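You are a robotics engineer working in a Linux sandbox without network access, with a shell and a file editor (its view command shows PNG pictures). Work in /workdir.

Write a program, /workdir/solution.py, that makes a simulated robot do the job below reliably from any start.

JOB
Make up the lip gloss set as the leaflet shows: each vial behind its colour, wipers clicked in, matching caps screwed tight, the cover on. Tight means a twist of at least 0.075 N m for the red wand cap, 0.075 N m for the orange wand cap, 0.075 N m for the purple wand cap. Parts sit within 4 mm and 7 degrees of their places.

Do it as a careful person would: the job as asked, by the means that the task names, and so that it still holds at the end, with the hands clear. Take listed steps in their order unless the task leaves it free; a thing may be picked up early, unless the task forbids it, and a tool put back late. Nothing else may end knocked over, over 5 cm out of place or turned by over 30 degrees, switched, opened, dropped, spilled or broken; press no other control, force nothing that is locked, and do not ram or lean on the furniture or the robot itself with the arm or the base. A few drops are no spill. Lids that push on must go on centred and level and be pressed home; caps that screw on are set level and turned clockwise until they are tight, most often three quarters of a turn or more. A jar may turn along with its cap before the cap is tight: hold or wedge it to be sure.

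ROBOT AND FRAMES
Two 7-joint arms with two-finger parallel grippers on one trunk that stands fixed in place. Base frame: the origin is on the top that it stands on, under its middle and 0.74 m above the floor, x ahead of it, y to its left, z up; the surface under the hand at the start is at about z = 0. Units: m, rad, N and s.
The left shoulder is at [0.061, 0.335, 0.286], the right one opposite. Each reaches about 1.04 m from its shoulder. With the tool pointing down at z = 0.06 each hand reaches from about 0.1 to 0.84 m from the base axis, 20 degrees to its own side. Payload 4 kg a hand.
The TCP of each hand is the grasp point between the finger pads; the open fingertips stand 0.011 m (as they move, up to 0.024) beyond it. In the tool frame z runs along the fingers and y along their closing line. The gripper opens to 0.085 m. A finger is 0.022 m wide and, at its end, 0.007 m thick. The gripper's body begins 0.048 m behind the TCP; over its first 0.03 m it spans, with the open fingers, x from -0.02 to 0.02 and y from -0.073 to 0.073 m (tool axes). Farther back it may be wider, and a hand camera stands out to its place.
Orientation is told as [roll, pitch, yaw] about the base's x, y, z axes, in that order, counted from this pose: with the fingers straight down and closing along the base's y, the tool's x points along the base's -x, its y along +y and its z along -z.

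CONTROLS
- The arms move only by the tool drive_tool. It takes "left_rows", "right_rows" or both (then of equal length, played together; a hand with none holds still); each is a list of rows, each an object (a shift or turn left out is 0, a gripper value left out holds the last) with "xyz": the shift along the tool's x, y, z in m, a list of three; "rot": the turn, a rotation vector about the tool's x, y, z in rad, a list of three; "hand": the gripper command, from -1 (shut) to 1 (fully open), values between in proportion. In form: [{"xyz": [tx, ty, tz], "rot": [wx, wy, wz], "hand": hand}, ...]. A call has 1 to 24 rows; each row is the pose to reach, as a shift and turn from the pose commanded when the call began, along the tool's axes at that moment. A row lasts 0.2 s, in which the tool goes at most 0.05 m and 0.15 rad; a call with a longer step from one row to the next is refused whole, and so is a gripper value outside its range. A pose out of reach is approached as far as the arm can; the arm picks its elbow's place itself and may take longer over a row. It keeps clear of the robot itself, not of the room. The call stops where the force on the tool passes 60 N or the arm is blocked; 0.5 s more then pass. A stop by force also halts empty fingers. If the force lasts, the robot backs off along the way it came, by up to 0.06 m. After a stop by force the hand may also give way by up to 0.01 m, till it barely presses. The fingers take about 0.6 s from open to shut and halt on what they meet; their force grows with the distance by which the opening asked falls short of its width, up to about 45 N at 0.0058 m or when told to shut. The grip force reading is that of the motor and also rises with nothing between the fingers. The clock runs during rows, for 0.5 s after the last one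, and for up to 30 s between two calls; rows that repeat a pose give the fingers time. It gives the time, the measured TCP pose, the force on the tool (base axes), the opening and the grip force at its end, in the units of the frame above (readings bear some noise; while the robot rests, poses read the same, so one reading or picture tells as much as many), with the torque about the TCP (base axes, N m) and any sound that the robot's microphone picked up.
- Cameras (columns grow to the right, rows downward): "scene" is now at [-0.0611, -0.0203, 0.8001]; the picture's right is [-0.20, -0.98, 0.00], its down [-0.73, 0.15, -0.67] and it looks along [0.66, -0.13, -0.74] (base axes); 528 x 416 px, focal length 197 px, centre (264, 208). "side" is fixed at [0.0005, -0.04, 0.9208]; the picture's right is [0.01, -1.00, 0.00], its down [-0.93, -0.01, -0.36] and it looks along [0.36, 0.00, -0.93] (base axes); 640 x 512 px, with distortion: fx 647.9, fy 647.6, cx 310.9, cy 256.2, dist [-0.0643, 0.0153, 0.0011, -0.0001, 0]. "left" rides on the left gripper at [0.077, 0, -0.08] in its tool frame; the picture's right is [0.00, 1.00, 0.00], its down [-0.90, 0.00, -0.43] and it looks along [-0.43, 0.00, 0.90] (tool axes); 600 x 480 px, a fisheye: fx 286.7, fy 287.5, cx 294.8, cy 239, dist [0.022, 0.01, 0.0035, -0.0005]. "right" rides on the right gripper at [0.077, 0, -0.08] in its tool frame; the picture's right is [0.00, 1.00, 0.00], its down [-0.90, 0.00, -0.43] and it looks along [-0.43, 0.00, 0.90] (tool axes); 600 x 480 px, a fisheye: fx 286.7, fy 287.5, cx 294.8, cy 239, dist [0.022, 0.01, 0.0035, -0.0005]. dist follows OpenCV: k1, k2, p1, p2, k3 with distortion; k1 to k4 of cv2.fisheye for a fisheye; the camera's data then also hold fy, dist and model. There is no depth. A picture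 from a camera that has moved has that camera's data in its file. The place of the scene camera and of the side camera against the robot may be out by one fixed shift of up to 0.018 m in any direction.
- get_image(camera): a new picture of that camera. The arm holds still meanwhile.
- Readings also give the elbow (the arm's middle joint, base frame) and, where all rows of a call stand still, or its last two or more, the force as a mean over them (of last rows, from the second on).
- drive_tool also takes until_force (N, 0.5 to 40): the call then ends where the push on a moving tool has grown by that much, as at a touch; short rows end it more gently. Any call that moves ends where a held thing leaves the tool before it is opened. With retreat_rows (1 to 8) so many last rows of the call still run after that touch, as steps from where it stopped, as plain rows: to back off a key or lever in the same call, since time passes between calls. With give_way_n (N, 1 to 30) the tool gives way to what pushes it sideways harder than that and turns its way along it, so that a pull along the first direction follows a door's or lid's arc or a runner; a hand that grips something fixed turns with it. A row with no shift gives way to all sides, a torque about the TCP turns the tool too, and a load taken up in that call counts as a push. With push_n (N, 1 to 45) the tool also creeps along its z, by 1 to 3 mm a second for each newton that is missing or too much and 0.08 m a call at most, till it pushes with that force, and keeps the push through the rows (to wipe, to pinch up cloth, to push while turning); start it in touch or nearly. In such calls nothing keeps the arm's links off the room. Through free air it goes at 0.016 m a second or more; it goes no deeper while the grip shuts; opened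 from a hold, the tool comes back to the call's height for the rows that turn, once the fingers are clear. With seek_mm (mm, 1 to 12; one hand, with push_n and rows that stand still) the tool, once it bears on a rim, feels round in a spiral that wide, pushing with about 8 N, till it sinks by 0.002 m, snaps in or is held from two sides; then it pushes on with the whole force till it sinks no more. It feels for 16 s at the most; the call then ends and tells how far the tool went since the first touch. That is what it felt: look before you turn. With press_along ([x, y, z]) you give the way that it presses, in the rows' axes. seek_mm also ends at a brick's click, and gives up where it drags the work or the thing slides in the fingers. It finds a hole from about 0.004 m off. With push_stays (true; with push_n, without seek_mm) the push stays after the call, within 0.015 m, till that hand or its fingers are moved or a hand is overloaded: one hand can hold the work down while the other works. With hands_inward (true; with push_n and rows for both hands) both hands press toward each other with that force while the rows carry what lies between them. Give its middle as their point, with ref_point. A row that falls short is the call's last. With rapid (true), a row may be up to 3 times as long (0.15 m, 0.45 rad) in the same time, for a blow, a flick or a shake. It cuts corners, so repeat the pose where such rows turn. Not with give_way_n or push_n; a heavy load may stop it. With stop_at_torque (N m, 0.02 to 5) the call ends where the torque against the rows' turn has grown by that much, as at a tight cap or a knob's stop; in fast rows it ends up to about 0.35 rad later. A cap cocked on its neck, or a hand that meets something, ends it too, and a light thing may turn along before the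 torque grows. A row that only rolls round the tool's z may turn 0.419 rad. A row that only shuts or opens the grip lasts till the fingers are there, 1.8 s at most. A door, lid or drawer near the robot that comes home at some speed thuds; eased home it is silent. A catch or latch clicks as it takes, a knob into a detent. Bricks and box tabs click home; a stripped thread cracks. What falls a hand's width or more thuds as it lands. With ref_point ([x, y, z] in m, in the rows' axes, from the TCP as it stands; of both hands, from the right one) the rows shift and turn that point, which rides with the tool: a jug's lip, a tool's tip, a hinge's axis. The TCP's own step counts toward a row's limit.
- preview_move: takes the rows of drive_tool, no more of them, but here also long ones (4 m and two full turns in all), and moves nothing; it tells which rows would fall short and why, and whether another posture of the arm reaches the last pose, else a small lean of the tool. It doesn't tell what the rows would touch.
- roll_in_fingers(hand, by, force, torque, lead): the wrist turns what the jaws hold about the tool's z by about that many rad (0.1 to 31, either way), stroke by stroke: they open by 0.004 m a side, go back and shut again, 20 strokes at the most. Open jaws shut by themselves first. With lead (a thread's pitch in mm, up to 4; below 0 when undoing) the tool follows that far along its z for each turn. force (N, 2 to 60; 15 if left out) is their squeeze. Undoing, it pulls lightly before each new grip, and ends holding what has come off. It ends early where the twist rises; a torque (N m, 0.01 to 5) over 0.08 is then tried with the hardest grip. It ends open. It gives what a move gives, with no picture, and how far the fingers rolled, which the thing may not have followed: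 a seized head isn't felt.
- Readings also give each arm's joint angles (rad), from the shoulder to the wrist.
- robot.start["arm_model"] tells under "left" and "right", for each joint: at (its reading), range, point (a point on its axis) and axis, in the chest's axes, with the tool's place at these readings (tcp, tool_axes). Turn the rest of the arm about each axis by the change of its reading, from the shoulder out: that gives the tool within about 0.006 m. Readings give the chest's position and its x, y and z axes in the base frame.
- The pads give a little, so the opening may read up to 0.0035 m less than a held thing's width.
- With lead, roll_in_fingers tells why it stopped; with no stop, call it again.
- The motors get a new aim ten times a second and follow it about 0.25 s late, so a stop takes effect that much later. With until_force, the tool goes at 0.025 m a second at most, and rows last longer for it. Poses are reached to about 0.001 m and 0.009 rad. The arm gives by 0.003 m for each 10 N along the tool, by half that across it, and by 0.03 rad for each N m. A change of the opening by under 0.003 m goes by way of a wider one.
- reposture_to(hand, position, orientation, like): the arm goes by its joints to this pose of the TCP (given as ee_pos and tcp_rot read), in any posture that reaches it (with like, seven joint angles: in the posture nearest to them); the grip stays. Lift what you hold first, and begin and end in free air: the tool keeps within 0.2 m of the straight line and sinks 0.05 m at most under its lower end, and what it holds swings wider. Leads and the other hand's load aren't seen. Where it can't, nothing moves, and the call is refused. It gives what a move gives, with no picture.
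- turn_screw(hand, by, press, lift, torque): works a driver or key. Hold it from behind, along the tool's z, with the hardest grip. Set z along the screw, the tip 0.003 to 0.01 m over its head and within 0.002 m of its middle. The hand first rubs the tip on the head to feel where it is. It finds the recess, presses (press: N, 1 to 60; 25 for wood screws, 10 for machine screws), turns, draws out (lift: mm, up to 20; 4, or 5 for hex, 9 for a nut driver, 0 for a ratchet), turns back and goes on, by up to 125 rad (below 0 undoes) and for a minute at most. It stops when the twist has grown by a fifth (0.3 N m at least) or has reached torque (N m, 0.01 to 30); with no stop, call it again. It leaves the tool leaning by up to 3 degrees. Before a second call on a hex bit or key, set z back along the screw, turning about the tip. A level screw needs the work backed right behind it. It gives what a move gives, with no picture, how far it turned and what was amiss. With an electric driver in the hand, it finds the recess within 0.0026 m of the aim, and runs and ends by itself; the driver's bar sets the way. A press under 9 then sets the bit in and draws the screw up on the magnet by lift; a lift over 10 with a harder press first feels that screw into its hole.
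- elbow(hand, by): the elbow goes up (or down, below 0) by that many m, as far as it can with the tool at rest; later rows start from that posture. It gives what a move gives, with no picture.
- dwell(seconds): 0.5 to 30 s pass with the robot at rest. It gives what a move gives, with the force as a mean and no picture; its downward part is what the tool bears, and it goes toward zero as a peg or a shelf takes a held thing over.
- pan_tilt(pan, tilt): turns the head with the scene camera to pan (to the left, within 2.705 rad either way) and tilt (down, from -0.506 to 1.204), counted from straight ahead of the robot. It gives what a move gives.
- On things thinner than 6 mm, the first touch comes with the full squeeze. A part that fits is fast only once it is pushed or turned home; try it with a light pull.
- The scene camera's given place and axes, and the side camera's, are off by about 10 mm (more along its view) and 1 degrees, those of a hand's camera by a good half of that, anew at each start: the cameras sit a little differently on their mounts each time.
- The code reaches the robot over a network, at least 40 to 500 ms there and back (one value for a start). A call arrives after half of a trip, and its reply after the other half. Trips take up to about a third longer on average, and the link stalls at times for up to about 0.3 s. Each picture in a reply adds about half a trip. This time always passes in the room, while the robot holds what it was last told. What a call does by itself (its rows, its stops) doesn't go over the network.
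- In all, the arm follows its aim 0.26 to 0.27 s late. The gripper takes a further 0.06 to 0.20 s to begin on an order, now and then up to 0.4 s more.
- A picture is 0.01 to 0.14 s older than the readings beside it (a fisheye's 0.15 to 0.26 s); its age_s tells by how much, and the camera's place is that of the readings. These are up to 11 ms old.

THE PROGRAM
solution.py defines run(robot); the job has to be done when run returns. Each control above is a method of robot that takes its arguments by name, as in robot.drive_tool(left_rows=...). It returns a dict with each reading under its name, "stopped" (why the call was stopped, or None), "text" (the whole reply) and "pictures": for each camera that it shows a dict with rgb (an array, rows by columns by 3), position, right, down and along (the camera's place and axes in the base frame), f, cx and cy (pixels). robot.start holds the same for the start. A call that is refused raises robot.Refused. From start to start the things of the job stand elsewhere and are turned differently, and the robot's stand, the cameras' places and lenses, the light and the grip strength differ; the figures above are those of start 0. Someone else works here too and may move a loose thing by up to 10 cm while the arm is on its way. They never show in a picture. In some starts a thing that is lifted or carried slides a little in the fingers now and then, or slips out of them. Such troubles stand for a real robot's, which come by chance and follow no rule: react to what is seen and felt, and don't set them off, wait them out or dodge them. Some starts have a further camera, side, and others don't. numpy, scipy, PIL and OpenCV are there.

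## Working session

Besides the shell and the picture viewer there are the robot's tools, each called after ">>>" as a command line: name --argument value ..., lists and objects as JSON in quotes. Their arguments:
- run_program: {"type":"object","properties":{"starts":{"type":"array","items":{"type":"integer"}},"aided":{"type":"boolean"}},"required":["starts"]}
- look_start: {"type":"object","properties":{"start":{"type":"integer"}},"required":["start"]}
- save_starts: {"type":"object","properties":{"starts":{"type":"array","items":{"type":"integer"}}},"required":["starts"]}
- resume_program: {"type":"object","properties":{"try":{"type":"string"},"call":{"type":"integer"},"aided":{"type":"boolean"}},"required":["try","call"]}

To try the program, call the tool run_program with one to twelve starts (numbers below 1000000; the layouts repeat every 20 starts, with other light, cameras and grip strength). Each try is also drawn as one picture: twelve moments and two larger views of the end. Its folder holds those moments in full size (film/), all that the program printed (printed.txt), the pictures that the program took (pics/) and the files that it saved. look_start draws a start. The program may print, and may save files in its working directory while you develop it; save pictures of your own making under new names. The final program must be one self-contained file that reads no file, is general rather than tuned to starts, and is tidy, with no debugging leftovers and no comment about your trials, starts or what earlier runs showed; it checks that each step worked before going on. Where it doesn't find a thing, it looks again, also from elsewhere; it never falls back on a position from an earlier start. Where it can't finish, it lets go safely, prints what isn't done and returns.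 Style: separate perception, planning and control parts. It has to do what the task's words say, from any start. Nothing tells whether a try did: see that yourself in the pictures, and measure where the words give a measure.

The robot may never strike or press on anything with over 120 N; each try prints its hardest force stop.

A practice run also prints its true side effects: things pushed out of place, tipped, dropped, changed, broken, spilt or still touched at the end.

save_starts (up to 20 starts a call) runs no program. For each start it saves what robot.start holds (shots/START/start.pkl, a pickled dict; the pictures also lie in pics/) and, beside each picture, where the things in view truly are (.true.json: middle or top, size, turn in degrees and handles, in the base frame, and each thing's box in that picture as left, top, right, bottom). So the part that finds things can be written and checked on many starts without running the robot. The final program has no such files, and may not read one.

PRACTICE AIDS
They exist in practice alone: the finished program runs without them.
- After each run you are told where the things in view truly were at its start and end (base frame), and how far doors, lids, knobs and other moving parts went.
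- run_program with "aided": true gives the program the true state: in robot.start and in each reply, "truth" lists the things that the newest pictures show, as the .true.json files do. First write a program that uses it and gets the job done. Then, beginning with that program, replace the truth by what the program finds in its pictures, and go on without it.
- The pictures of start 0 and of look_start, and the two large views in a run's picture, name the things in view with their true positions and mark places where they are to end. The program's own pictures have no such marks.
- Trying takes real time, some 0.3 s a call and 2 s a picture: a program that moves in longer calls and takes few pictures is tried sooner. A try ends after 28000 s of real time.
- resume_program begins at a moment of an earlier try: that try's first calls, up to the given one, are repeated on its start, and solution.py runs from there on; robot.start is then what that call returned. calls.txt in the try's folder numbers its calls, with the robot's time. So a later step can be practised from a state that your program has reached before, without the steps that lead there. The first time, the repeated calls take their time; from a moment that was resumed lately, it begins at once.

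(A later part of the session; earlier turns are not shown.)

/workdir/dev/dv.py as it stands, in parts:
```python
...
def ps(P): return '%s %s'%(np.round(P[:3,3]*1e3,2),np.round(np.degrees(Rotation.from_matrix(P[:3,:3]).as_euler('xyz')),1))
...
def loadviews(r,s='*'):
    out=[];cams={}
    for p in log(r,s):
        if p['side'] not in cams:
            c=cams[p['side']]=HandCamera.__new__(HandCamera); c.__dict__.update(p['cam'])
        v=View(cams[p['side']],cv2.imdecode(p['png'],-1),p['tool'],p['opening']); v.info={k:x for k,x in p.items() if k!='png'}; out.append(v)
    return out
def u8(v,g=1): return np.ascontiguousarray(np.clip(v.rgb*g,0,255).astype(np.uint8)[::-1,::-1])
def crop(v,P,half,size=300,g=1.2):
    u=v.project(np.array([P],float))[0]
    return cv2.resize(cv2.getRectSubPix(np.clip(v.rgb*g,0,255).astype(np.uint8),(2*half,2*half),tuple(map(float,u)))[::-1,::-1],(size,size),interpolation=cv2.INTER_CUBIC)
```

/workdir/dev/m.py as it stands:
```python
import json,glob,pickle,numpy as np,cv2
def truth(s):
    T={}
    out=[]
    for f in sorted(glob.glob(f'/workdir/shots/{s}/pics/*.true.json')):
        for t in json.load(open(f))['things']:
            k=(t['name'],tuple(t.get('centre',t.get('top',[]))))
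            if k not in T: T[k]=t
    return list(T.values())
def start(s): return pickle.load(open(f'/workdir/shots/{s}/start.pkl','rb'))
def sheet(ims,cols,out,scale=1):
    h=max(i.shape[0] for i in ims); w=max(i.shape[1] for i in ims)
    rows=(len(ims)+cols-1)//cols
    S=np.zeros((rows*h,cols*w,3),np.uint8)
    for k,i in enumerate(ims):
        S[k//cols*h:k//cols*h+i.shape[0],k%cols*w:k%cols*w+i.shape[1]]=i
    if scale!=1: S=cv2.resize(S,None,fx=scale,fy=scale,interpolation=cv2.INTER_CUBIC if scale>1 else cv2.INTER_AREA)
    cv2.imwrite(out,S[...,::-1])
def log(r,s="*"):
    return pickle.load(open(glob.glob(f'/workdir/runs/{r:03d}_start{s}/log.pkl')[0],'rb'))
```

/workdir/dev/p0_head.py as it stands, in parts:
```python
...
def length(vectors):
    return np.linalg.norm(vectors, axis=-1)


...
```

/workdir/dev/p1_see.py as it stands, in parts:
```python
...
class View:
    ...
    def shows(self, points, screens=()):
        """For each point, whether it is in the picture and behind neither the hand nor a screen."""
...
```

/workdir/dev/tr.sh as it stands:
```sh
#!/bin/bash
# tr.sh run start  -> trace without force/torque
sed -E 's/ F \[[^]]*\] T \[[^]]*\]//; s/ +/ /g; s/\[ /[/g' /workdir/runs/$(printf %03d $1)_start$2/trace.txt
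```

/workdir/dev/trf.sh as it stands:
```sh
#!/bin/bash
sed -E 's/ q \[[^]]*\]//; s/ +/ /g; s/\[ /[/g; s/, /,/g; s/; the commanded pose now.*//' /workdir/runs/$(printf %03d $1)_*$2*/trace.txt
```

```bash
cd /workdir/dev; for s in 14 13 6; do echo == $s; ./tr.sh 12 $s | sed -E "s/\{'hand': '[a-z]*'\}//; s/rp>reposture//" | cut -c1-230; done
```

```text
== 14
-- park [310. 420. 170.] [-180. 0. 65.4]
#1 t=10   L [310.3 420.1 169.8] [-0.002, 0.002, -2.0] w 85.2 0.1 q [-0.3 0.1 0. 2.3 0. 0.8 -0.8] | 
 real 4.6 elbow [0.0993, 0.3461, 0.705] want [-0.35 0.11 0. 2.26 0. 0.77 -0.8 ]
-- park [310. -420. 170.] [-180. 0. -65.4]
#2 t=21   R [309.9 -420. 170. ] [-0.002, 0.0, 1.997] w 85.4 0.1 q [-0.3 0.1 0.1 2.3 -0. 0.8 -0.8] | 
 real 4.8 elbow [0.1, -0.348, 0.7048] want [-0.35 0.11 0. 2.26 -0. 0.77 -0.8 ]
#3 t=22 set_opening L [310.3 420. 169.9] [-0.002, 0.002, -2.0] w 35.6 0.0 q [-0.3 0.1 0. 2.3 0. 0.8 -0.8] | 
-- above vial [251. 370. 110.] [180. 0. 102.]
#4 t=27   L [250.8 370.2 110.3] [0.004, 0.002, -1.363] w 35.6 0.0 q [-1. 0.2 -0.9 2.5 0.4 0.5 -2. ] | 
 real 2.1 elbow [0.1074, 0.4119, 0.6973] want [-0.21 0.14 0. 2.55 0. 0.45 -1.57]
#5 t=29 follow L [253.2 370.5 101. ] [-0.005, -0.003, -1.361] w 35.6 0.1 q [-1.2 0.7 -1.5 2.5 1. 0.9 -2.8] | left hand out of reach, approached as far as the arm can: row 3 (row 3: joint 4 at its end (1 is at the shoulder); short 
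== 13
-- park [310. 420. 170.] [-180. 0. 65.4]
#1 t=3   L [388.2 26.9 331.2] [-0.014, 0.009, 0.324] w 85.2 0.1 q [0.8 0.3 0.1 1.4 -0. 1.4 2.1] | the left forearm leant on something, up to 41 N / hardest press of base, trunk or arm so far: 36 N / stopped (left hand): the arm wa
 real 1.3 elbow [0.1616, 0.2431, 0.6857] want [-0.35 0.11 0. 2.26 0. 0.77 -0.8 ]
-- park [310. -420. 170.] [-180. 0. -65.4]
#2 t=9   R [310.4 -419.6 169.9] [0.001, 0.002, 1.998] w 85.3 0.1 q [-0.3 0.1 0.1 2.3 -0. 0.8 -0.8] | the left forearm leant on something, up to 11 N / hardest press of base, trunk or arm so far: 36 N
 real 3.2 elbow [0.1026, -0.3492, 0.704] want [-0.35 0.11 0. 2.26 -0. 0.77 -0.8 ]
#3 t=11 set_opening L [388. 26.7 331.3] [-0.014, 0.009, 0.321] w 35.8 0.1 q [0.8 0.3 0.1 1.4 -0. 1.4 2.1] | the left forearm leant on something, up to 14 N / hardest press of base, trunk or arm so far: 36 N
-- above vial [389. 291. 110.] [180. 0. -2.]
#4 t=13   L [391.6 33.3 319.7] [-0.023, 0.018, 0.473] w 35.8 0.1 q [0.8 0.3 0.1 1.4 -0. 1.4 2. ] | the left forearm leant on something, up to 43 N / hardest press of base, trunk or arm so far: 36 N / stopped (left hand): the arm w
 real 1.2 elbow [0.1586, 0.2459, 0.6866] want [0.12 0.37 0. 2.17 0. 0.6 -0.08]
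#5 t=19 follow L [391.5 194.5 160.8] [-0.002, 0.014, 2.117] w 35.8 0.0 q [0.7 0.3 0.4 2. -0.2 0.8 0.8] | the left forearm leant on something, up to 14 N / hardest press of base, trunk or arm so far: 36 N
#6 t=23 follow L [389.9 291.7 65.3] [-0.002, 0.002, 3.108] w 35.8 0.1 q [0.5 0.5 0.6 2.2 -0.6 0.5 0.5] | hardest press of base, trunk or arm so far: 36 N
#7 t=24 set_opening L [389.8 291.7 65.3] [-0.002, 0.002, 3.108] w 17.5 0.1 q [0.5 0.5 0.6 2.2 -0.6 0.5 0.5] | hardest press of base, trunk or arm so far: 36 N
#8 t=27 follow L [389.3 291.6 155.6] [-0.002, 0.002, 3.108] w 17.5 0.1 q [0.7 0.3 0.7 2.1 -0.3 0.8 0.2] | hardest press of base, trunk or arm so far: 36 N
-- above stand [292. 43. 155.] [180. 0. -60.]
#9 t=30   L [291.8 43. 155. ] [0.0, -0.001, 2.098] w 17.5 0.0 q [0.9 0.3 -0. 2. 0. 0.8 0.1] | hardest press of base, trunk or arm so far: 36 N
 real 1.4 elbow [0.1556, 0.2282, 0.6807] want [0.89 0.34 0. 1.99 0. 0.81 0.16]
-- turn [291.8 43. 155. ] [179.9 0. -145.7]
#10 t=35   L [291.7 42.9 154.8] [-0.002, 0.002, 0.597] w 17.5 0.0 q [0.9 0.3 -0. 2. 0. 0.8 1.6] | hardest press of base, trunk or arm so far: 36 N
 real 3.4 elbow [0.1561, 0.2281, 0.6802] want [0.89 0.34 0. 1.99 0. 0.81 1.65]
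-- 1cm [301.7 42.9 154.8] [-179.9 -0.1 -145.8]
#11 t=36   L [301.8 43.3 154.9] [-0.002, 0.002, 0.599] w 17.5 0.0 q [0.8 0.4 -0. 2. 0. 0.8 1.7] | hardest press of base, trunk or arm so far: 36 N
 real 1.0 elbow [0.1606, 0.2244, 0.6776] want [0.87 0.36 0. 1.97 -0. 0.81 1.68]
-- back [389. 291. 155.] [180. 0. -2.]
#12 t=42   L [389.1 291.2 154.8] [-0.002, -0.002, 3.105] w 17.5 0.1 q [0.1 0.3 0. 2.1 -0. 0.8 -0.1] | hardest press of base, trunk or arm so far: 36 N
 real 3.5 elbow [0.1744, 0.3202, 0.6913] want [0.12 0.27 0. 2.1 0. 0.77 -0.08]
-- above stand [292. 43. 155.] [180. 0. -60.]
#13 t=45   L [292.1 43.1 154.5] [-0.005, -0.003, 2.097] w 17.5 0.1 q [0.9 0.3 -0. 2. 0. 0.8 0.1] | hardest press of base, trunk or arm so far: 36 N
 real 2.0 elbow [0.1566, 0.2265, 0.6814] want [0.89 0.34 0. 1.99 0. 0.81 0.16]
-- turn [292.1 43.1 154.5] [179.8 0.3 -145.8]
#14 t=50   L [292.6 43.2 154.1] [0.004, -0.005, 0.599] w 17.5 0.1 q [0.9 0.3 -0. 2. 0. 0.8 1.6] | hardest press of base, trunk or arm so far: 36 N
 real 2.4 elbow [0.157, 0.2232, 0.6812] want [0.9 0.35 0. 1.99 0.01 0.81 1.64]
-- 1cm [302.6 43.2 154.1] [179.8 0.3 -145.7]
#15 t=52   L [302.7 43.6 154.5] [0.004, -0.005, 0.599] w 17.5 0.1 q [0.9 0.4 -0. 2. 0. 0.8 1.7] | hardest press of base, trunk or arm so far: 36 N
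 real 1.1 elbow [0.1626, 0.2233, 0.6794] want [0.87 0.36 0. 1.97 0.01 0.82 1.66]
-- back [389. 291. 155.] [180. 0. -2.]
#16 t=58   L [389. 291.3 155. ] [0.004, -0.003, 3.103] w 17.5 0.1 q [0.1 0.3 0. 2.1 -0. 0.8 -0.1] | hardest press of base, trunk or arm so far: 36 N
 real 4.2 elbow [0.1741, 0.3197, 0.6918] want [0.12 0.27 0. 2.1 0. 0.77 -0.08]
#17 t=61 follow L [389.3 291.6 65.4] [-0.007, 0.0, 3.11] w 17.5 0.2 q [0.1 0.5 0. 2.2 -0. 0.4 -0.1] | hardest press of base, trunk or arm so far: 36 N
#18 t=63 set_opening L [389.4 291.6 65.5] [-0.007, 0.002, 3.11] w 35.8 0.0 q [0.1 0.5 0. 2.2 -0. 0.4 -0.1] | hardest press of base, trunk or arm so far: 36 N
#19 t=65 follow L [389.6 290.7 155.3] [-0.007, 0.002, 3.11] w 35.8 0.0 q [0.2 0.3 0. 2.1 -0. 0.8 -0.1] | hardest press of base, trunk or arm so far: 36 N
-- shelf [440. 400. 200.] [180. 0. -0.]
#20 t=67   L [440.3 400.4 199.9] [0.002, 0.001, -3.142] w 35.8 0.1 q [-0.2 0.3 -0. 1.9 -0. 1. 0.2] | hardest press of base, trunk or arm so far: 36 N
 real 1.0 elbow [0.1862, 0.3582, 0.6883] want [-0.18 0.31 0. 1.86 0. 0.97 0.18]
-- park [310. 420. 170.] [-180. 0. 65.4]
#21 t=71   L [310.1 419.6 170.2] [0.002, 0.002, -1.998] w 35.8 0.1 q [-0.3 0.1 0. 2.3 -0. 0.8 -0.8] | hardest press of base, trunk or arm so far: 36 N
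 real 1.7 elbow [0.0992, 0.3481, 0.7046] want [-0.35 0.11 0. 2.26 0. 0.77 -0.8 ]
-- wall [270. 560. 170.] [180. 40.1 42.5]
#22 t=74   L [290. 515.5 171. ] [-0.133, -0.476, -2.26] w 35.8 0.0 q [-0.6 0.5 0. 1.8 0. 1.3 -0.2] | the left forearm leant on something, up to 37 N / hardest press of base, trunk or arm so far: 36 N / stopped (left hand): the arm
 real 1.5 elbow [0.2237, 0.4608, 0.6525] want [-0.8 0.7 0. 1.57 0.04 1.57 0.04]
-- park [310. 420. 170.] [-180. 0. 65.4]
#23 t=76   L [309.9 420.2 170.4] [-0.002, -0.002, -2.004] w 35.8 0.1 q [-0.4 0.1 -0. 2.3 0. 0.8 -0.8] | the left forearm leant on something, up to 9 N / hardest press of base, trunk or arm so far: 36 N
 real 1.3 elbow [0.1012, 0.3501, 0.7027] want [-0.35 0.11 0. 2.26 0. 0.77 -0.8 ]
#24 t=78 set_opening R [310.4 -419.7 169.8] [0.001, 0.002, 1.998] w 4.8 0.3 q [-0.3 0.1 0.1 2.3 -0. 0.8 -0.8] | hardest press of base, trunk or arm so far: 36 N
-- over cover [372. -252. 144.] [180. 0. -0.]
#25 t=81   R [372. -252.1 144.2] [0.004, -0.002, 3.141] w 4.8 0.1 q [0.2 0.3 -0. 2.1 0. 0.7 -0.2] | hardest press of base, trunk or arm so far: 36 N
 real 1.5 elbow [0.1732, -0.3059, 0.6879] want [0.24 0.28 0. 2.15 -0. 0.72 -0.24]
-- into cover [372. -252. 124.] [180. 0. -0.]
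#26 t=83   R [373. -251.6 130.1] [0.002, 0.002, 3.14] w 0.0 13.6 q [0.2 0.3 -0. 2.2 0. 0.7 -0.3] | hardest press of base, trunk or arm so far: 36 N
 real 1.6 elbow [0.1819, -0.3068, 0.6867] want [0.24 0.32 0. 2.18 -0. 0.64 -0.24]
-- park [310. -420. 170.] [-180. 0. -65.4]
#27 t=85   R [367.1 -294.5 134.7] [-0.002, -0.004, 2.89] w 4.1 0.1 q [0.1 0.3 -0. 2.2 0. 0.7 -0.4] | hardest press of base, trunk or arm so far: 36 N / stopped (right hand): the held thing left the tool; the commanded pose is now 
 real 1.5 elbow [0.1757, -0.3225, 0.6948] want [-0.35 0.11 0. 2.26 -0. 0.77 -0.8 ]
-- into leaflet [538. 20. 150.] [180. 0. 30.]
#28 t=88   R [538.3 20.7 149.7] [0.002, 0.0, -2.616] w 4.1 0.1 q [0.6 0.8 -0. 1.2 0. 1.2 -0.1] | hardest press of base, trunk or arm so far: 36 N
 real 2.0 elbow [0.3059, -0.1586, 0.5784] want [0.63 0.8 0. 1.16 -0. 1.18 -0.11]
== 6
-- park [310. 420. 170.] [-180. 0. 65.4]
#1 t=9   L [310.2 420.3 169.8] [0.0, -0.004, -1.998] w 85.1 0.0 q [-0.3 0.1 0.1 2.3 -0. 0.8 -0.8] | 
 real 4.2 elbow [0.1041, 0.3499, 0.7036] want [-0.35 0.11 0. 2.26 0. 0.77 -0.8 ]
-- park [310. -420. 170.] [-180. 0. -65.4]
#2 t=15   R [310.1 -420.4 170. ] [0.0, -0.002, 1.998] w 85.2 0.3 q [-0.3 0.1 0. 2.3 -0. 0.8 -0.8] | 
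 real 3.7 elbow [0.1015, -0.3501, 0.704] want [-0.35 0.11 0. 2.26 -0. 0.77 -0.8 ]
#3 t=16 set_opening L [310.3 420.2 169.8] [0.0, -0.004, -1.998] w 36.2 0.1 q [-0.3 0.1 0.1 2.3 -0. 0.8 -0.8] | 
-- above vial [299. 208. 110.] [180. 0. -17.]
#4 t=19   L [298.3 207.9 109.7] [0.002, -0.002, 2.842] w 36.2 0.0 q [0.5 0.3 -0. 2.4 0. 0.5 -0.2] | 
 real 1.4 elbow [0.1647, 0.2844, 0.693] want [0.47 0.27 0. 2.35 0. 0.52 -0.18]
#5 t=22 follow L [299.8 208.2 65.2] [0.002, -0.002, 2.843] w 36.2 0.1 q [0.5 0.4 -0. 2.4 0. 0.3 -0.2] | 
#6 t=23 set_opening L [299.9 208.2 65.2] [0.002, -0.002, 2.852] w 22.1 18.9 q [0.5 0.4 -0. 2.4 0. 0.3 -0.2] | 
#7 t=25 follow L [299.9 207.5 156.2] [0.002, 0.0, 2.852] w 22.1 19.3 q [0.4 0.1 -0. 2.3 0. 0.7 -0.2] | 
-- above stand [188. -51. 155.] [180. 0. -60.]
#8 t=28   L [188.3 -51. 154.8] [-0.004, 0.0, 2.094] w 22.1 18.9 q [1.2 0.4 -0. 1.9 0. 0.8 -0.2] | 
 real 2.6 elbow [0.1197, 0.1712, 0.6738] want [1.25 0.41 0. 1.89 0. 0.85 -0.2 ]
-- turn [188.3 -51. 154.8] [-180. 0.2 -146. ]
#9 t=33   L [188.4 -51.1 154.8] [-0.002, -0.003, 0.593] w 22.1 18.5 q [1.2 0.4 -0. 1.9 0. 0.8 1.3] | 
 real 5.2 elbow [0.1177, 0.1739, 0.6707] want [1.25 0.41 0. 1.89 0.01 0.85 1.29]
-- 1cm [198.4 -51.1 154.8] [-179.9 0.2 -146. ]
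#10 t=34   L [198.4 -50.6 154.5] [-0.002, -0.002, 0.595] w 22.1 18.9 q [1.2 0.4 -0. 1.9 0. 0.8 1.3] | 
 real 1.3 elbow [0.1266, 0.1727, 0.6738] want [1.23 0.41 0. 1.88 0. 0.85 1.32]
-- back [299. 208. 155.] [180. 0. -17.]
#11 t=39   L [298.7 208.2 155.2] [0.002, 0.0, 2.843] w 22.1 18.8 q [0.5 0.1 0. 2.3 -0. 0.7 -0.2] | 
 real 6.0 elbow [0.1137, 0.3053, 0.7007] want [0.47 0.15 0. 2.28 0. 0.71 -0.18]
-- above stand [188. -51. 155.] [180. 0. -60.]
#12 t=42   L [188. -50.8 154.7] [0.0, 0.007, 2.093] w 22.1 19.0 q [1.2 0.4 -0. 1.9 0. 0.8 -0.2] | 
 real 3.1 elbow [0.1216, 0.1779, 0.6728] want [1.25 0.41 0. 1.89 0. 0.85 -0.2 ]
-- turn [188. -50.8 154.7] [-179.6 -0. -146. ]
#13 t=47   L [187.7 -50.8 155.1] [-0.007, 0.002, 0.592] w 22.1 18.4 q [1.2 0.4 -0. 1.9 0. 0.8 1.3] | 
 real 5.1 elbow [0.1186, 0.1749, 0.6761] want [1.25 0.4 0. 1.9 0. 0.84 1.3 ]
-- 1cm [197.7 -50.8 155.1] [-179.6 -0.1 -146.1]
#14 t=48   L [197.9 -51.2 154.4] [-0.005, 0.002, 0.593] w 22.1 18.4 q [1.2 0.4 -0. 1.9 0. 0.8 1.3] | 
 real 1.2 elbow [0.1236, 0.1751, 0.6707] want [1.22 0.41 0. 1.89 -0. 0.84 1.33]
-- back [299. 208. 155.] [180. 0. -17.]
#15 t=54   L [298.9 208.1 155.3] [0.0, 0.002, 2.847] w 22.1 18.8 q [0.5 0.1 0.1 2.3 -0. 0.7 -0.2] | 
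 real 4.6 elbow [0.1164, 0.303, 0.7003] want [0.47 0.15 0. 2.28 0. 0.71 -0.18]
#16 t=57 follow L [298.5 208. 65.3] [0.0, 0.0, 2.845] w 22.1 18.5 q [0.5 0.4 0. 2.4 -0. 0.3 -0.2] | 
#17 t=58 set_opening L [298.4 208.1 65.2] [0.0, 0.0, 2.845] w 36.4 0.2 q [0.5 0.4 0. 2.4 -0. 0.3 -0.2] | 
#18 t=60 follow L [298.9 207. 155.9] [0.0, 0.0, 2.845] w 36.4 0.1 q [0.5 0.1 -0. 2.3 0. 0.7 -0.2] | 
-- shelf [440. 400. 200.] [180. 0. -0.]
#19 t=63   L [440.4 400.6 199.9] [0.003, -0.002, -3.142] w 36.4 0.2 q [-0.2 0.3 -0. 1.9 -0. 1. 0.2] | 
 real 1.5 elbow [0.1836, 0.3615, 0.6882] want [-0.18 0.31 0. 1.87 0. 0.97 0.18]
-- park [310. 420. 170.] [-180. 0. 65.4]
#20 t=66   L [309.9 420.1 169.7] [0.004, 0.0, -2.0] w 36.4 0.0 q [-0.3 0.1 0. 2.3 -0. 0.8 -0.8] | 
 real 1.8 elbow [0.1003, 0.3483, 0.7057] want [-0.35 0.11 0. 2.26 0. 0.77 -0.8 ]
-- wall [270. 560. 170.] [180. 40.1 42.5]
#21 t=69   L [296.9 487.1 172.1] [-0.138, -0.356, -2.208] w 36.4 0.0 q [-0.6 0.4 0. 1.9 0. 1.2 -0.3] | the left forearm leant on something, up to 35 N / hardest press of base, trunk or arm so far: 35 N / stopped (left hand): the a
 real 1.5 elbow [0.1982, 0.4235, 0.6735] want [-0.8 0.7 0. 1.58 0.04 1.57 0.04]
-- park [310. 420. 170.] [-180. 0. 65.4]
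#22 t=71   L [310.3 419.8 170.4] [0.0, 0.002, -2.002] w 36.4 0.0 q [-0.4 0.1 -0. 2.3 0. 0.8 -0.8] | the left forearm leant on something, up to 10 N / hardest press of base, trunk or arm so far: 35 N
 real 1.1 elbow [0.1028, 0.3494, 0.7045] want [-0.35 0.11 0. 2.26 0. 0.77 -0.8 ]
#23 t=73 set_opening R [310.1 -420.3 169.8] [0.0, -0.003, 1.996] w 3.8 0.1 q [-0.3 0.1 0. 2.3 -0. 0.8 -0.8] | hardest press of base, trunk or arm so far: 35 N
-- over cover [357. -316. 144.] [180. 0. -0.]
#24 t=76   R [357.3 -316.1 144.3] [0.002, 0.0, 3.14] w 3.8 0.0 q [0. 0.2 0. 2.2 0. 0.7 -0. ] | hardest press of base, trunk or arm so far: 35 N
 real 2.2 elbow [0.1563, -0.3304, 0.6942] want [0.05 0.23 0. 2.22 -0. 0.69 -0.05]
-- into cover [357. -316. 124.] [180. 0. -0.]
#25 t=77   R [357.6 -316. 130.5] [0.001, 0.003, 3.138] w 3.1 4.5 q [0. 0.3 0. 2.2 0. 0.6 -0. ] | hardest press of base, trunk or arm so far: 35 N
 real 0.8 elbow [0.168, -0.3277, 0.6914] want [0.05 0.28 0. 2.25 -0. 0.61 -0.05]
-- park [310. -420. 170.] [-180. 0. -65.4]
#26 t=78   R [351.3 -336.2 131.7] [-0.002, -0.005, 2.939] w 4.1 0.0 q [-0. 0.3 0. 2.2 -0. 0.6 -0.2] | hardest press of base, trunk or arm so far: 35 N / stopped (right hand): the held thing left the tool; the commanded pose is now
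 real 1.4 elbow [0.1652, -0.3402, 0.6923] want [-0.35 0.11 0. 2.26 -0. 0.77 -0.8 ]
-- into leaflet [471. -23. 150.] [180. 0. 30.]
#27 t=81   R [470.5 -22.8 150.2] [0.0, 0.0, -2.62] w 4.1 0.0 q [0.6 0.6 -0. 1.5 0. 1. -0.1] | hardest press of base, trunk or arm so far: 35 N
 real 1.9 elbow [0.2634, -0.1888, 0.6276] want [0.64 0.63 0. 1.51 -0. 1.01 -0.12]
```

```bash
cd /workdir/dev
python3 - <<'E'
from dv import *
for s in (7,9,0):
    V=loadviews(11,s); ims=[]
    print(s,len(V))
    last={}
    for v in V:
        for k,t in enumerate(v.info['truth']): last[(t['name'],tuple(np.round(t['centre'],2)))]=t
    end=[]
    for v in V[-12:]:
        for t in v.info['truth']:
            if not any(t['name']==e['name'] and np.allclose(t['centre'],e['centre'],atol=.004) for e in end): end.append(t)
    for t in end:
        if 'board' in t['name'] or 'leaf' in t['name'] or 'stand' in t['name']: continue
        print('  ',t['name'],t['centre'],t['yaw'],t['tilt'],t['foot_top_z'])
        C=[(length(v.eye-t['centre']),k) for k,v in enumerate(V) if v.shows(np.array([t['centre']]))[0] and any(u['name']==t['name'] and np.allclose(u['centre'],t['centre'],atol=.004) for u in v.info['truth'])]
        if C: ims.append(crop(V[min(C)[1]],t['centre'],24 if 'wiper' in t['name'] else 120 if 'cover' in t['name'] else 70,250))
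    sheet(ims,5,f'../view/fall{s}.png')
ims=[cv2.imread(f'../view/fall{s}.png')[...,::-1] for s in (7,9,0)]; sheet(ims,1,'../view/fall.png')
print(end[0])
E
```

```text
7 74
   red gloss vial [0.411, 0.574, 0.011] 179.0 90 [0.0, 0.022]
   orange gloss vial [0.401, 0.501, 0.035] 122.0 0 [0.0, 0.07]
   purple gloss vial [0.373, 0.402, 0.044] 176.0 0 [0.009, 0.079]
   clear cover [0.344, -0.318, 0.051] -179.0 6 [0.0, 0.101]
   white wiper [0.097, 0.155, 0.006] -1.0 79 [-0.005, 0.016]
   red wand cap [0.318, -0.307, 0.009] -77.0 80 [-0.012, 0.03]
   white wiper [0.358, 0.181, 0.008] 25.0 0 [0.0, 0.015]
   orange wand cap [0.188, -0.047, 0.011] -70.0 90 [-0.002, 0.024]
   white wiper [0.262, 0.32, 0.015] -26.0 79 [0.004, 0.025]
   purple wand cap [0.375, -0.032, 0.011] -108.0 90 [-0.004, 0.026]
9 64
   red gloss vial [0.434, 0.482, 0.011] -91.0 90 [0.0, 0.022]
   orange gloss vial [0.356, 0.59, 0.011] -10.0 90 [0.0, 0.022]
   purple gloss vial [0.385, 0.379, 0.044] -108.0 0 [0.009, 0.079]
   clear cover [0.437, -0.324, 0.049] -177.0 0 [0.0, 0.098]
   white wiper [0.11, 0.249, 0.006] -45.0 79 [-0.005, 0.016]
   red wand cap [0.491, -1.142, -0.729] -3.0 90 [-0.742, -0.716]
   white wiper [0.286, 0.365, 0.017] -142.0 0 [0.009, 0.024]
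   orange wand cap [0.167, -0.052, 0.011] -67.0 90 [-0.002, 0.024]
   white wiper [0.27, 0.297, 0.017] 71.0 47 [0.005, 0.029]
   purple wand cap [0.363, -0.021, 0.011] -28.0 90 [-0.005, 0.027]
0 71
   red gloss vial [0.352, 0.501, 0.011] -172.0 90 [0.0, 0.022]
   orange gloss vial [0.4, 0.499, 0.035] -63.0 0 [0.0, 0.07]
   purple gloss vial [0.422, 0.307, 0.044] -85.0 0 [0.009, 0.079]
   clear cover [0.455, -0.341, 0.054] -174.0 6 [0.0, 0.108]
   white wiper [0.158, 0.232, 0.006] -24.0 79 [-0.005, 0.016]
   red wand cap [0.414, -0.428, 0.011] -36.0 90 [-0.004, 0.026]
   white wiper [0.359, 0.183, 0.018] -121.0 30 [0.006, 0.029]
   orange wand cap [0.181, -0.067, 0.011] 23.0 90 [-0.002, 0.024]
   white wiper [0.359, 0.208, 0.015] 175.0 79 [0.004, 0.025]
   purple wand cap [0.349, -0.05, 0.011] -37.0 90 [-0.004, 0.026]
{'name': 'gloss stand', 'centre': [0.431, 0.026, 0.015], 'size': [0.138, 0.05, 0.03], 'yaw': 143.0, 'tilt': 0, 'foot_top_z': [0.0, 0.03]}
```

View /workdir/view/fall.png

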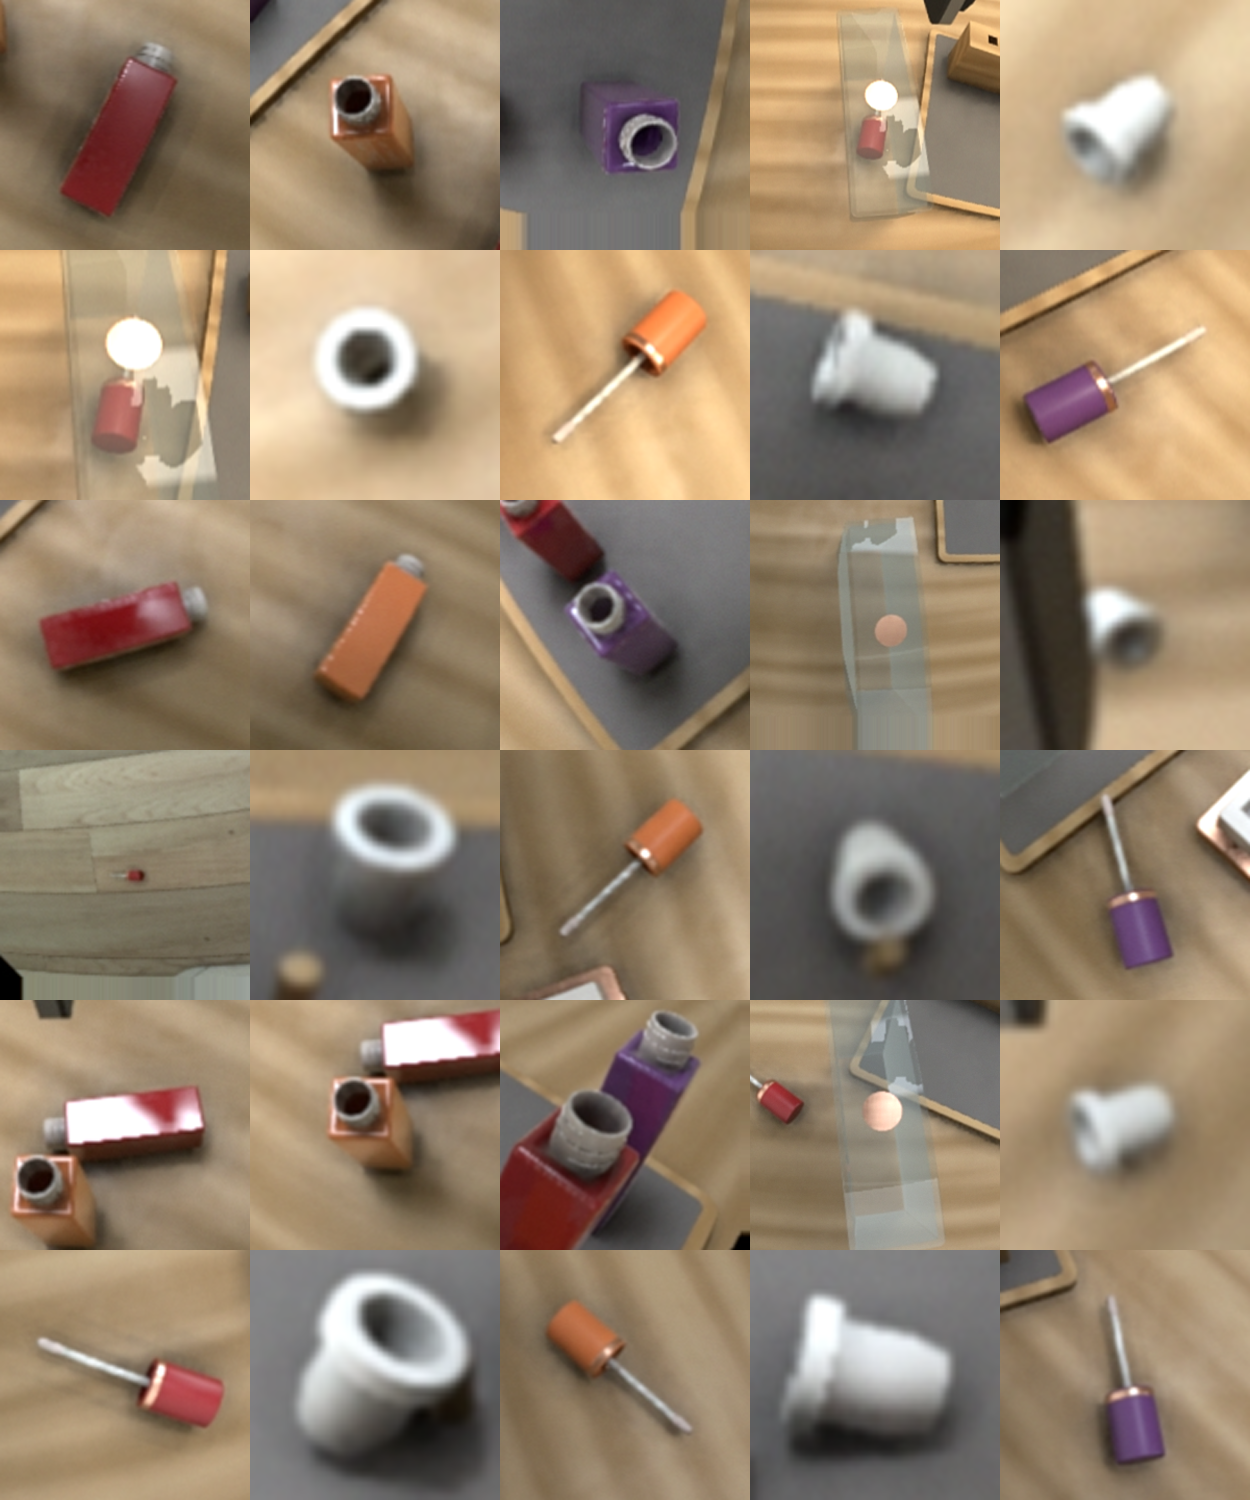

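```bash
cd /workdir/dev; python3 - <<'E'
from dv import *
V=loadviews(11,9); ims=[]
for k,v in enumerate(V[:26]):
    if 'survey' in v.info['who']: ims.append(u8(v)); print(k,v.info['side'],ps(v.tool))
sheet(ims,4,'../view/a.png',.6)
print([t for t in truth(9) if 'leaf' in t['name'] or 'board' in t['name']])
E
```

```text
8 right [ 339.7 -359.1  180.3] [179.8  -0.2  -0. ]
9 right [ 320.  -199.8  180.3] [179.9  -0.1  13.9]
10 right [270.5 -40.9 180.9] [179.7  -0.2  30.8]
11 right [251.2 -39.6 179.1] [179.7  -0.1  88. ]
12 right [ 309.8 -201.5  180.8] [180.   0.  88.]
13 right [ 309.3 -459.4  170.5] [-179.8   -0.1  -65.4]
20 left [339.3 359.8 180.9] [179.6  -0.1   0.1]
21 left [319.4 199.5 180.7] [179.8  -0.2 -13.6]
22 left [272.2  39.6 181.7] [179.7  -0.1 -30.9]
23 left [251.2  39.  181. ] [179.9  -0.4 -88.2]
24 left [310.1 199.5 180.8] [179.9  -0.3 -88.2]
25 left [309.8 460.  169.2] [179.8   0.4  65.6]
[{'name': 'wand board', 'centre': [0.307, -0.15, 0.032], 'size': [0.2, 0.18, 0.064], 'yaw': -95.0, 'tilt': 0, 'foot_top_z': [0.0, 0.064], 'box': [55, 73, 197, 207]}, {'name': 'gloss set leaflet', 'centre': [0.564, 0.053, 0.133], 'size': [0.42, 0.193, 0.265], 'yaw': -90.0, 'tilt': 0, 'foot_top_z': [0.0, 0.265], 'box': [90, 234, 426, 430]}, {'name': 'vial board', 'centre': [0.335, 0.337, 0.009], 'size': [0.2, 0.16, 0.018], 'yaw': -108.0, 'tilt': 0, 'foot_top_z': [0.0, 0.018], 'box': [356, 84, 502, 223]}]
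```

View /workdir/view/a.png

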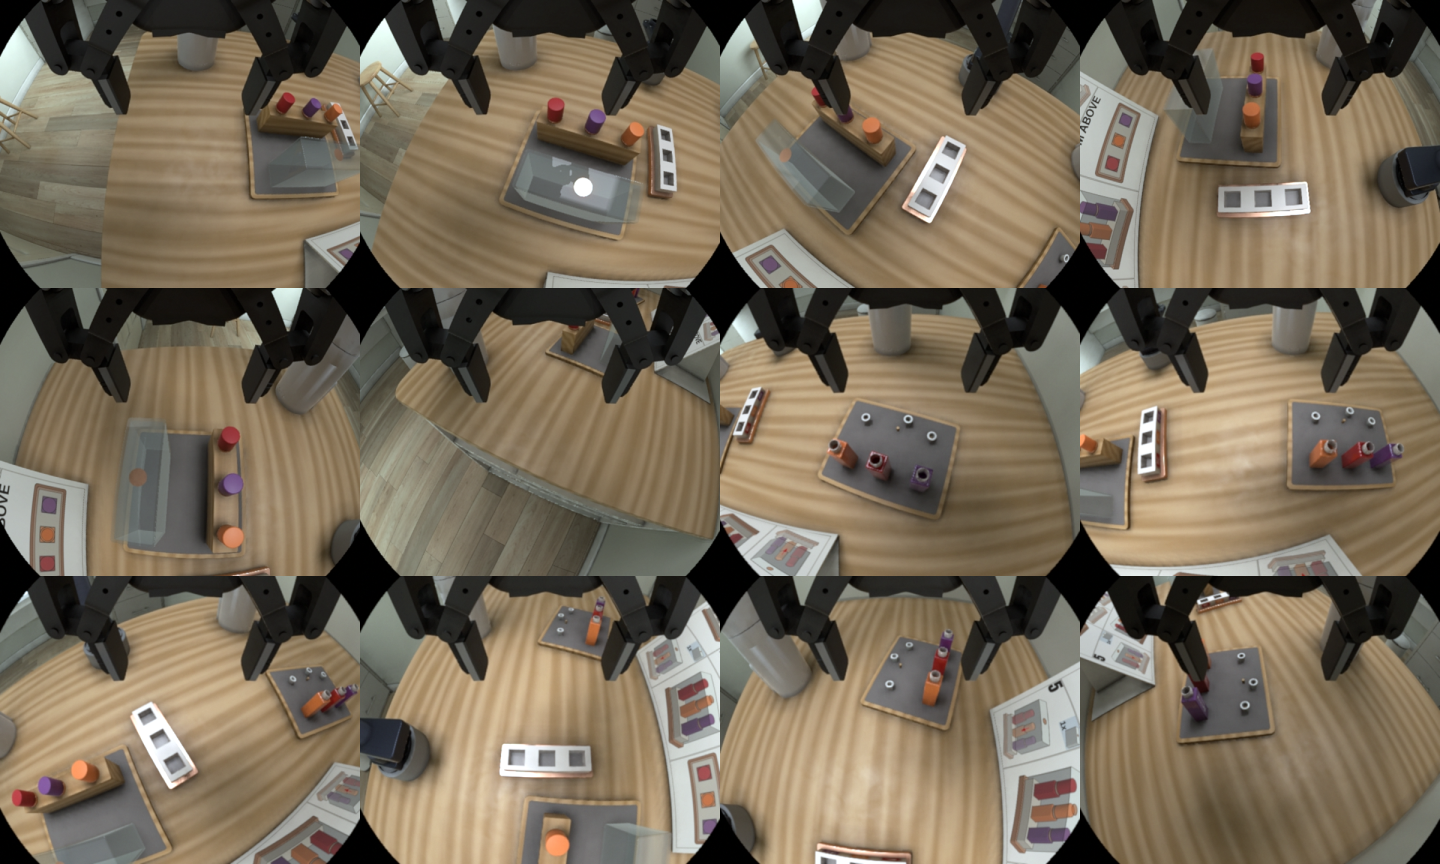

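```bash
cd /workdir/dev; sed -n 34,78p e5.py; for r in 7 8 9; do ./tr.sh $r 5 | grep -B1 -A1 "'lead'" | cut -c1-420; done
```

```text
def run(robot):
    note([k for k in robot.start][20:],list(robot.start.get('pictures',[])))
    link,L,R=setup(robot); S=S0; sy=heading(S)
    R.look()
    def onto(x,z):
        T=min((tool_pose(apply(S,[x,0,z]),y) for y in(sy,sy+np.pi)),key=lambda T:-R.reach.twist(T))
        R.travel(raised(T,.03),.15,opening=.034); R.follow([T],step=.01); R.settle(T)
    onto(0,.112); twist(R); R.set_opening(.018); twist(R)
    for i in range(8):
        R.drive([R.aim@turn(z=.03)]*2); twist(R)
    R.look(); show('gloss stand'); show('orange wand cap'); show('orange gloss vial')
    R.drive(paced(R.aim,[R.aim@turn(z=-.04)],.01,.02)); R.set_opening(.034); R.follow([raised(R.aim,.04)]); R.look(); show('gloss stand'); show('orange wand cap')
    S=tpose(tr('gloss stand')[0]); sy=heading(S)
    onto(-.042,.114); R.set_opening(.018)
    for k in range(3):
        T=R.aim
        st=R.drive([R.aim@turn(z=.2*k) for k in range(1,22)],push_n=6,stop_at_torque=.1)
        twist(R); R.look(); show('gloss stand'); show('red wand cap')
        if st: break
        R.set_opening(.032); R.aim=R.pose; R.drive([R.aim@turn(z=-.4*k) for k in np.r_[1:11,10.5,10.5]]); R.set_opening(.018)
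    R.set_opening(.0)
    for i in range(12):
        R.drive([R.aim@turn(z=.02)]*2,push_n=20); twist(R,3)
        if i%3==2: R.look(); show('gloss stand'); show('red wand cap'); show('red gloss vial')
    R.set_opening(.034); R.follow([raised(R.aim,.05)])
    fs=[]
    for y in(0,np.pi/2,np.pi):
        R.travel(tool_pose(apply(S,[0,0,.17]),sy+np.pi-y),.16); fs.append(R.look())
    f=fit_shape(StandShape([block(.011,.011,0,.104).moved(shift(x)) for x in SOCKETS]),tpose(tr('gloss stand')[0]),fs,freedom()); S=f.pose; note('stand',ps(S),f.support); sy=heading(S)
    g=tpose(tr('clear cover')[0])
    T=best(R,g[:3,3]+[0,0,.095],[heading(g),heading(g)+np.pi])
    R.travel(raised(T,.09)@turn(z=1.2),.16,opening=.064); v0=R.look()
    R.travel(raised(T,.06),.16,opening=.064); v=R.look()
    f=fit_shape(CoverShape(),g,[v0,v],freedom()); note('cover',ps(f.pose),f.support); g=f.pose
    T=best(R,g[:3,3]+[0,0,.095],[heading(g),heading(g)+np.pi])
    R.follow([T],step=.02); R.settle(T); R.set_opening(.038); G=inverse(R.pose)@f.pose; G[1,3]=0; R.look()
    R.follow([raised(T,.11)]); R.look()
    T=best(R,apply(S,[0,0,.03+.095]),[sy,sy+np.pi])@shift(-G[0,3])
    R.travel(raised(T,.085),.21); R.look(); L.look()
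    R.drive(paced(R.aim,[raised(T,.005)],.005,.1),until_force=4); R.settle(raised(T,.005),[0,0,.095]); R.look()
    R.drive(paced(R.aim,[raised(T,-.03)],.002,.1),until_force=5); R.force(); note('offset',ps(inverse(S)@R.pose@G)); R.look(); show('clear cover')
    for F in(5,10,20): R.drive([R.aim]*5,push_n=F)
    R.look(); show('clear cover')
    R.set_opening(.06); R.follow([raised(R.aim,.08)]); R.look(); R.travel(R.aim@turn(z=1.5*np.sign(R.twist)),.16); R.look(); show('clear cover')
 TRUTH [([0.296, 0.173, 0.069], 20.0, 1, [0.029, 0.11])]
#64 t=538 {'hand': 'right', 'by': 15.0, 'force': 15.0, 'torque': 0.1, 'lead': 2.0} R [295.8 172.9 111.6] [0.0, -0.014, -2.611] w 34.1 0.1 q [1.1 0.8 -0.1 1.4 0.1 1. -0.7] | fingers rolled: 12.287 / strokes: 6 / stopped: the twist at the wrist rose to the torque asked for
#65 t=541 follow R [296.6 173.2 162.6] [0.0, -0.014, -2.611] w 34.1 0.1 q [1.1 0.7 -0.1 1.3 0.1 1.1 -0.6] | 
--
 TRUTH [([0.259, 0.194, 0.069], 18.0, 0, [0.029, 0.11])]
#86 t=632 {'hand': 'right', 'by': 15.0, 'force': 15.0, 'torque': 0.1, 'lead': 2.0} R [259.4 193.2 112. ] [-0.012, 0.0, -2.611] w 32.9 0.1 q [1.1 0.8 -0.1 1.4 0.1 1. -0.7] | fingers rolled: 12.113 / strokes: 6 / stopped: the twist at the wrist rose to the torque asked for
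#87 t=634 follow R [259.5 193.6 162. ] [-0.012, 0.0, -2.611] w 32.9 0.1 q [1.1 0.7 -0.1 1.3 0.1 1.1 -0.7] | 
```

```bash
cd /workdir/dev; ./trf.sh 9 start5 | grep -v PIC | grep -v TRUTH | sed -E "s/stopped in row//; s/\((left|right) hand\)//" | cut -c1-215 | head -48
```

```text
['right_elbow',"right joints allow a turn about the tool's z of",'chest position','chest axes','head pan,tilt','truth','pictures','arm_model'] []
#3 t=644 onto>travel>follow R [295.9 171.6 141.1] [0.004,0.002,-0.524] F [0.7,-0.6,-0.6] T [-0.01,-0.01,0.02] w 34.3 0.1 | 
#4 t=647 onto>follow R [294.9 172.2 110.6] [0.004,0.002,-0.524] F [-0.1,0.4,-0.2] T [0.02,0.01,0.01] w 34.3 0.0 | 
#5 t=648 onto>settle R [296.3 172.6 112. ] [0.004,0.002,-0.524] F [0.3,0.7,-0.6] T [-0.06,0.01,0.02] w 34.3 0.0 | 
 twist -0.008 sd 0.023 yaw -0.524
#6 t=659 set_opening R [296.1 172.5 111.9] [0.004,0.002,-0.524] F [-0.3,0.2,0.7] T [-0.03,0.0,0.0] w 22.6 15.9 | 
 twist 0.013 sd 0.014 yaw -0.524
#7 t=669 R [296.9 172.5 112.1] [0.002,0.002,-0.55] F [-0.8,0.0,1.1] T [-0.03,0.06,-0.01] w 22.6 15.2 | 
 twist -0.018 sd 0.023 yaw -0.550
#8 t=679 R [296.8 172.4 112.1] [0.0,0.003,-0.581] F [-1.3,-0.6,0.5] T [-0.04,0.08,0.01] w 22.6 15.7 | 
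 twist 0.012 sd 0.020 yaw -0.581
#9 t=690 R [296.7 172.3 112.2] [-0.002,0.004,-0.607] F [0.6,-1.0,-0.3] T [-0.03,-0.02,0.14] w 22.6 14.8 | 
 twist 0.122 sd 0.021 yaw -0.607
#10 t=700 R [296.5 172.4 112.9] [-0.002,0.003,-0.637] F [0.1,-0.5,-0.5] T [-0.03,0.04,0.15] w 22.6 15.2 | 
 twist 0.118 sd 0.023 yaw -0.637
#11 t=711 R [296.9 172.2 113.4] [-0.002,0.004,-0.668] F [-0.9,-0.3,1.9] T [-0.01,0.01,0.11] w 22.6 15.8 | 
 twist 0.117 sd 0.036 yaw -0.668
#12 t=721 R [296.6 172. 112.5] [-0.002,0.004,-0.698] F [-1.2,0.3,0.3] T [-0.01,0.02,0.15] w 22.6 15.4 | 
 twist 0.112 sd 0.025 yaw -0.698
#13 t=731 R [296.6 172. 112.4] [-0.002,0.003,-0.728] F [0.2,-0.4,0.3] T [0.0,-0.02,0.12] w 22.6 15.2 | 
 twist 0.113 sd 0.029 yaw -0.728
#14 t=742 R [296.6 171.9 112.5] [-0.002,0.005,-0.759] F [-0.4,-0.9,-0.4] T [0.02,-0.01,0.14] w 22.6 15.7 | 
 twist 0.097 sd 0.027 yaw -0.759
#16 t=753 R [296.7 171.9 112.8] [-0.004,0.0,-0.721] F [-0.9,0.4,-0.3] T [0.05,0.03,-0.01] w 22.6 16.2 | 
#17 t=756 set_opening R [296.6 172.9 112.2] [-0.003,0.0,-0.723] F [0.4,-0.1,0.1] T [0.01,0.0,0.0] w 34.3 0.1 | 
#18 t=758 follow R [295.4 172.2 152. ] [-0.003,0.0,-0.723] F [0.7,0.3,0.5] T [0.01,0.0,0.0] w 34.3 0.1 | 
#21 t=762 onto>travel>follow R [331.3 149.9 143.5] [0.0,-0.002,-0.56] F [0.5,-0.1,0.6] T [-0.01,-0.02,0.03] w 34.3 0.0 | 
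#22 t=765 onto>follow R [332.3 150.9 113.9] [0.0,-0.002,-0.56] F [-0.2,0.5,-0.4] T [0.03,0.0,0.02] w 34.3 0.1 | 
#23 t=766 onto>settle R [331.2 150.8 113.9] [0.0,-0.002,-0.56] F [0.2,0.2,0.1] T [0.03,-0.01,-0.05] w 34.3 0.1 | 
#24 t=768 set_opening R [331.3 150.7 113.9] [-0.002,-0.002,-0.56] F [0.4,-0.4,0.3] T [-0.01,0.01,0.01] w 22.1 15.0 | 
#25 t=775 {'push_n': 6,'stop_at_torque': 0.1} R [331.9 151. 111.7] [-0.004,0.002,1.529] F [-0.5,-1.9,6.4] T [-0.07,0.05,0.01] w 22.1 14.8 | 
 twist 0.025 sd 0.021 yaw 1.529
#27 t=787 set_opening R [331.9 151. 111.7] [-0.004,0.004,1.529] F [0.6,0.1,0.7] T [0.02,0.01,-0.05] w 32.3 0.1 | 
#28 t=791 R [331.7 151.1 108.9] [0.002,0.0,-0.557] F [0.3,-0.4,0.5] T [-0.03,-0.01,-0.01] w 32.3 0.0 | 
#29 t=793 set_opening R [331.6 150.6 108.4] [0.0,0.0,-0.558] F [-0.8,0.4,0.1] T [0.01,0.02,0.01] w 22.3 14.8 | 
#30 t=799 {'push_n': 6,'stop_at_torque': 0.1} R [331.8 151. 106.5] [0.0,0.005,2.29] F [-0.1,-0.3,0.6] T [-0.06,0.03,-0.05] w 22.3 15.2 |  19 : the torque grew by the amount asked; the commanded pose is now the measu
 twist -0.037 sd 0.022 yaw 2.290
#32 t=810 set_opening R [331.8 150.9 106.4] [-0.002,0.005,2.29] F [-0.9,-0.1,0.3] T [-0.01,0.01,-0.01] w 22.3 30.8 | 
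#33 t=811 {'push_n': 20} R [332.1 151.4 106.3] [0.002,0.007,2.271] F [-2.0,-4.3,17.0] T [-0.29,0.16,-0.07] w 22.3 30.9 | 
 twist -0.047 sd 0.005 yaw 2.271
#34 t=817 {'push_n': 20} R [332.2 151.7 106.3] [0.002,0.005,2.253] F [-2.5,-4.3,19.1] T [-0.29,0.17,0.01] w 22.3 30.8 | 
 twist -0.003 sd 0.029 yaw 2.253
#35 t=823 {'push_n': 20} R [332.2 151.8 106.3] [0.0,0.003,2.232] F [-2.5,-4.7,19.0] T [-0.28,0.15,0.1] w 22.3 31.0 | 
 twist 0.057 sd 0.041 yaw 2.232
#37 t=829 {'push_n': 20} R [332.1 151.7 106.2] [-0.002,0.003,2.215] F [-2.3,-4.0,20.0] T [-0.28,0.11,0.1] w 22.3 31.6 | 
 twist 0.043 sd 0.017 yaw 2.215
#38 t=835 {'push_n': 20} R [332.1 151.6 106.2] [-0.003,0.002,2.196] F [-2.3,-3.9,19.5] T [-0.22,0.15,0.08] w 22.3 31.4 | 
 twist 0.057 sd 0.005 yaw 2.196
```

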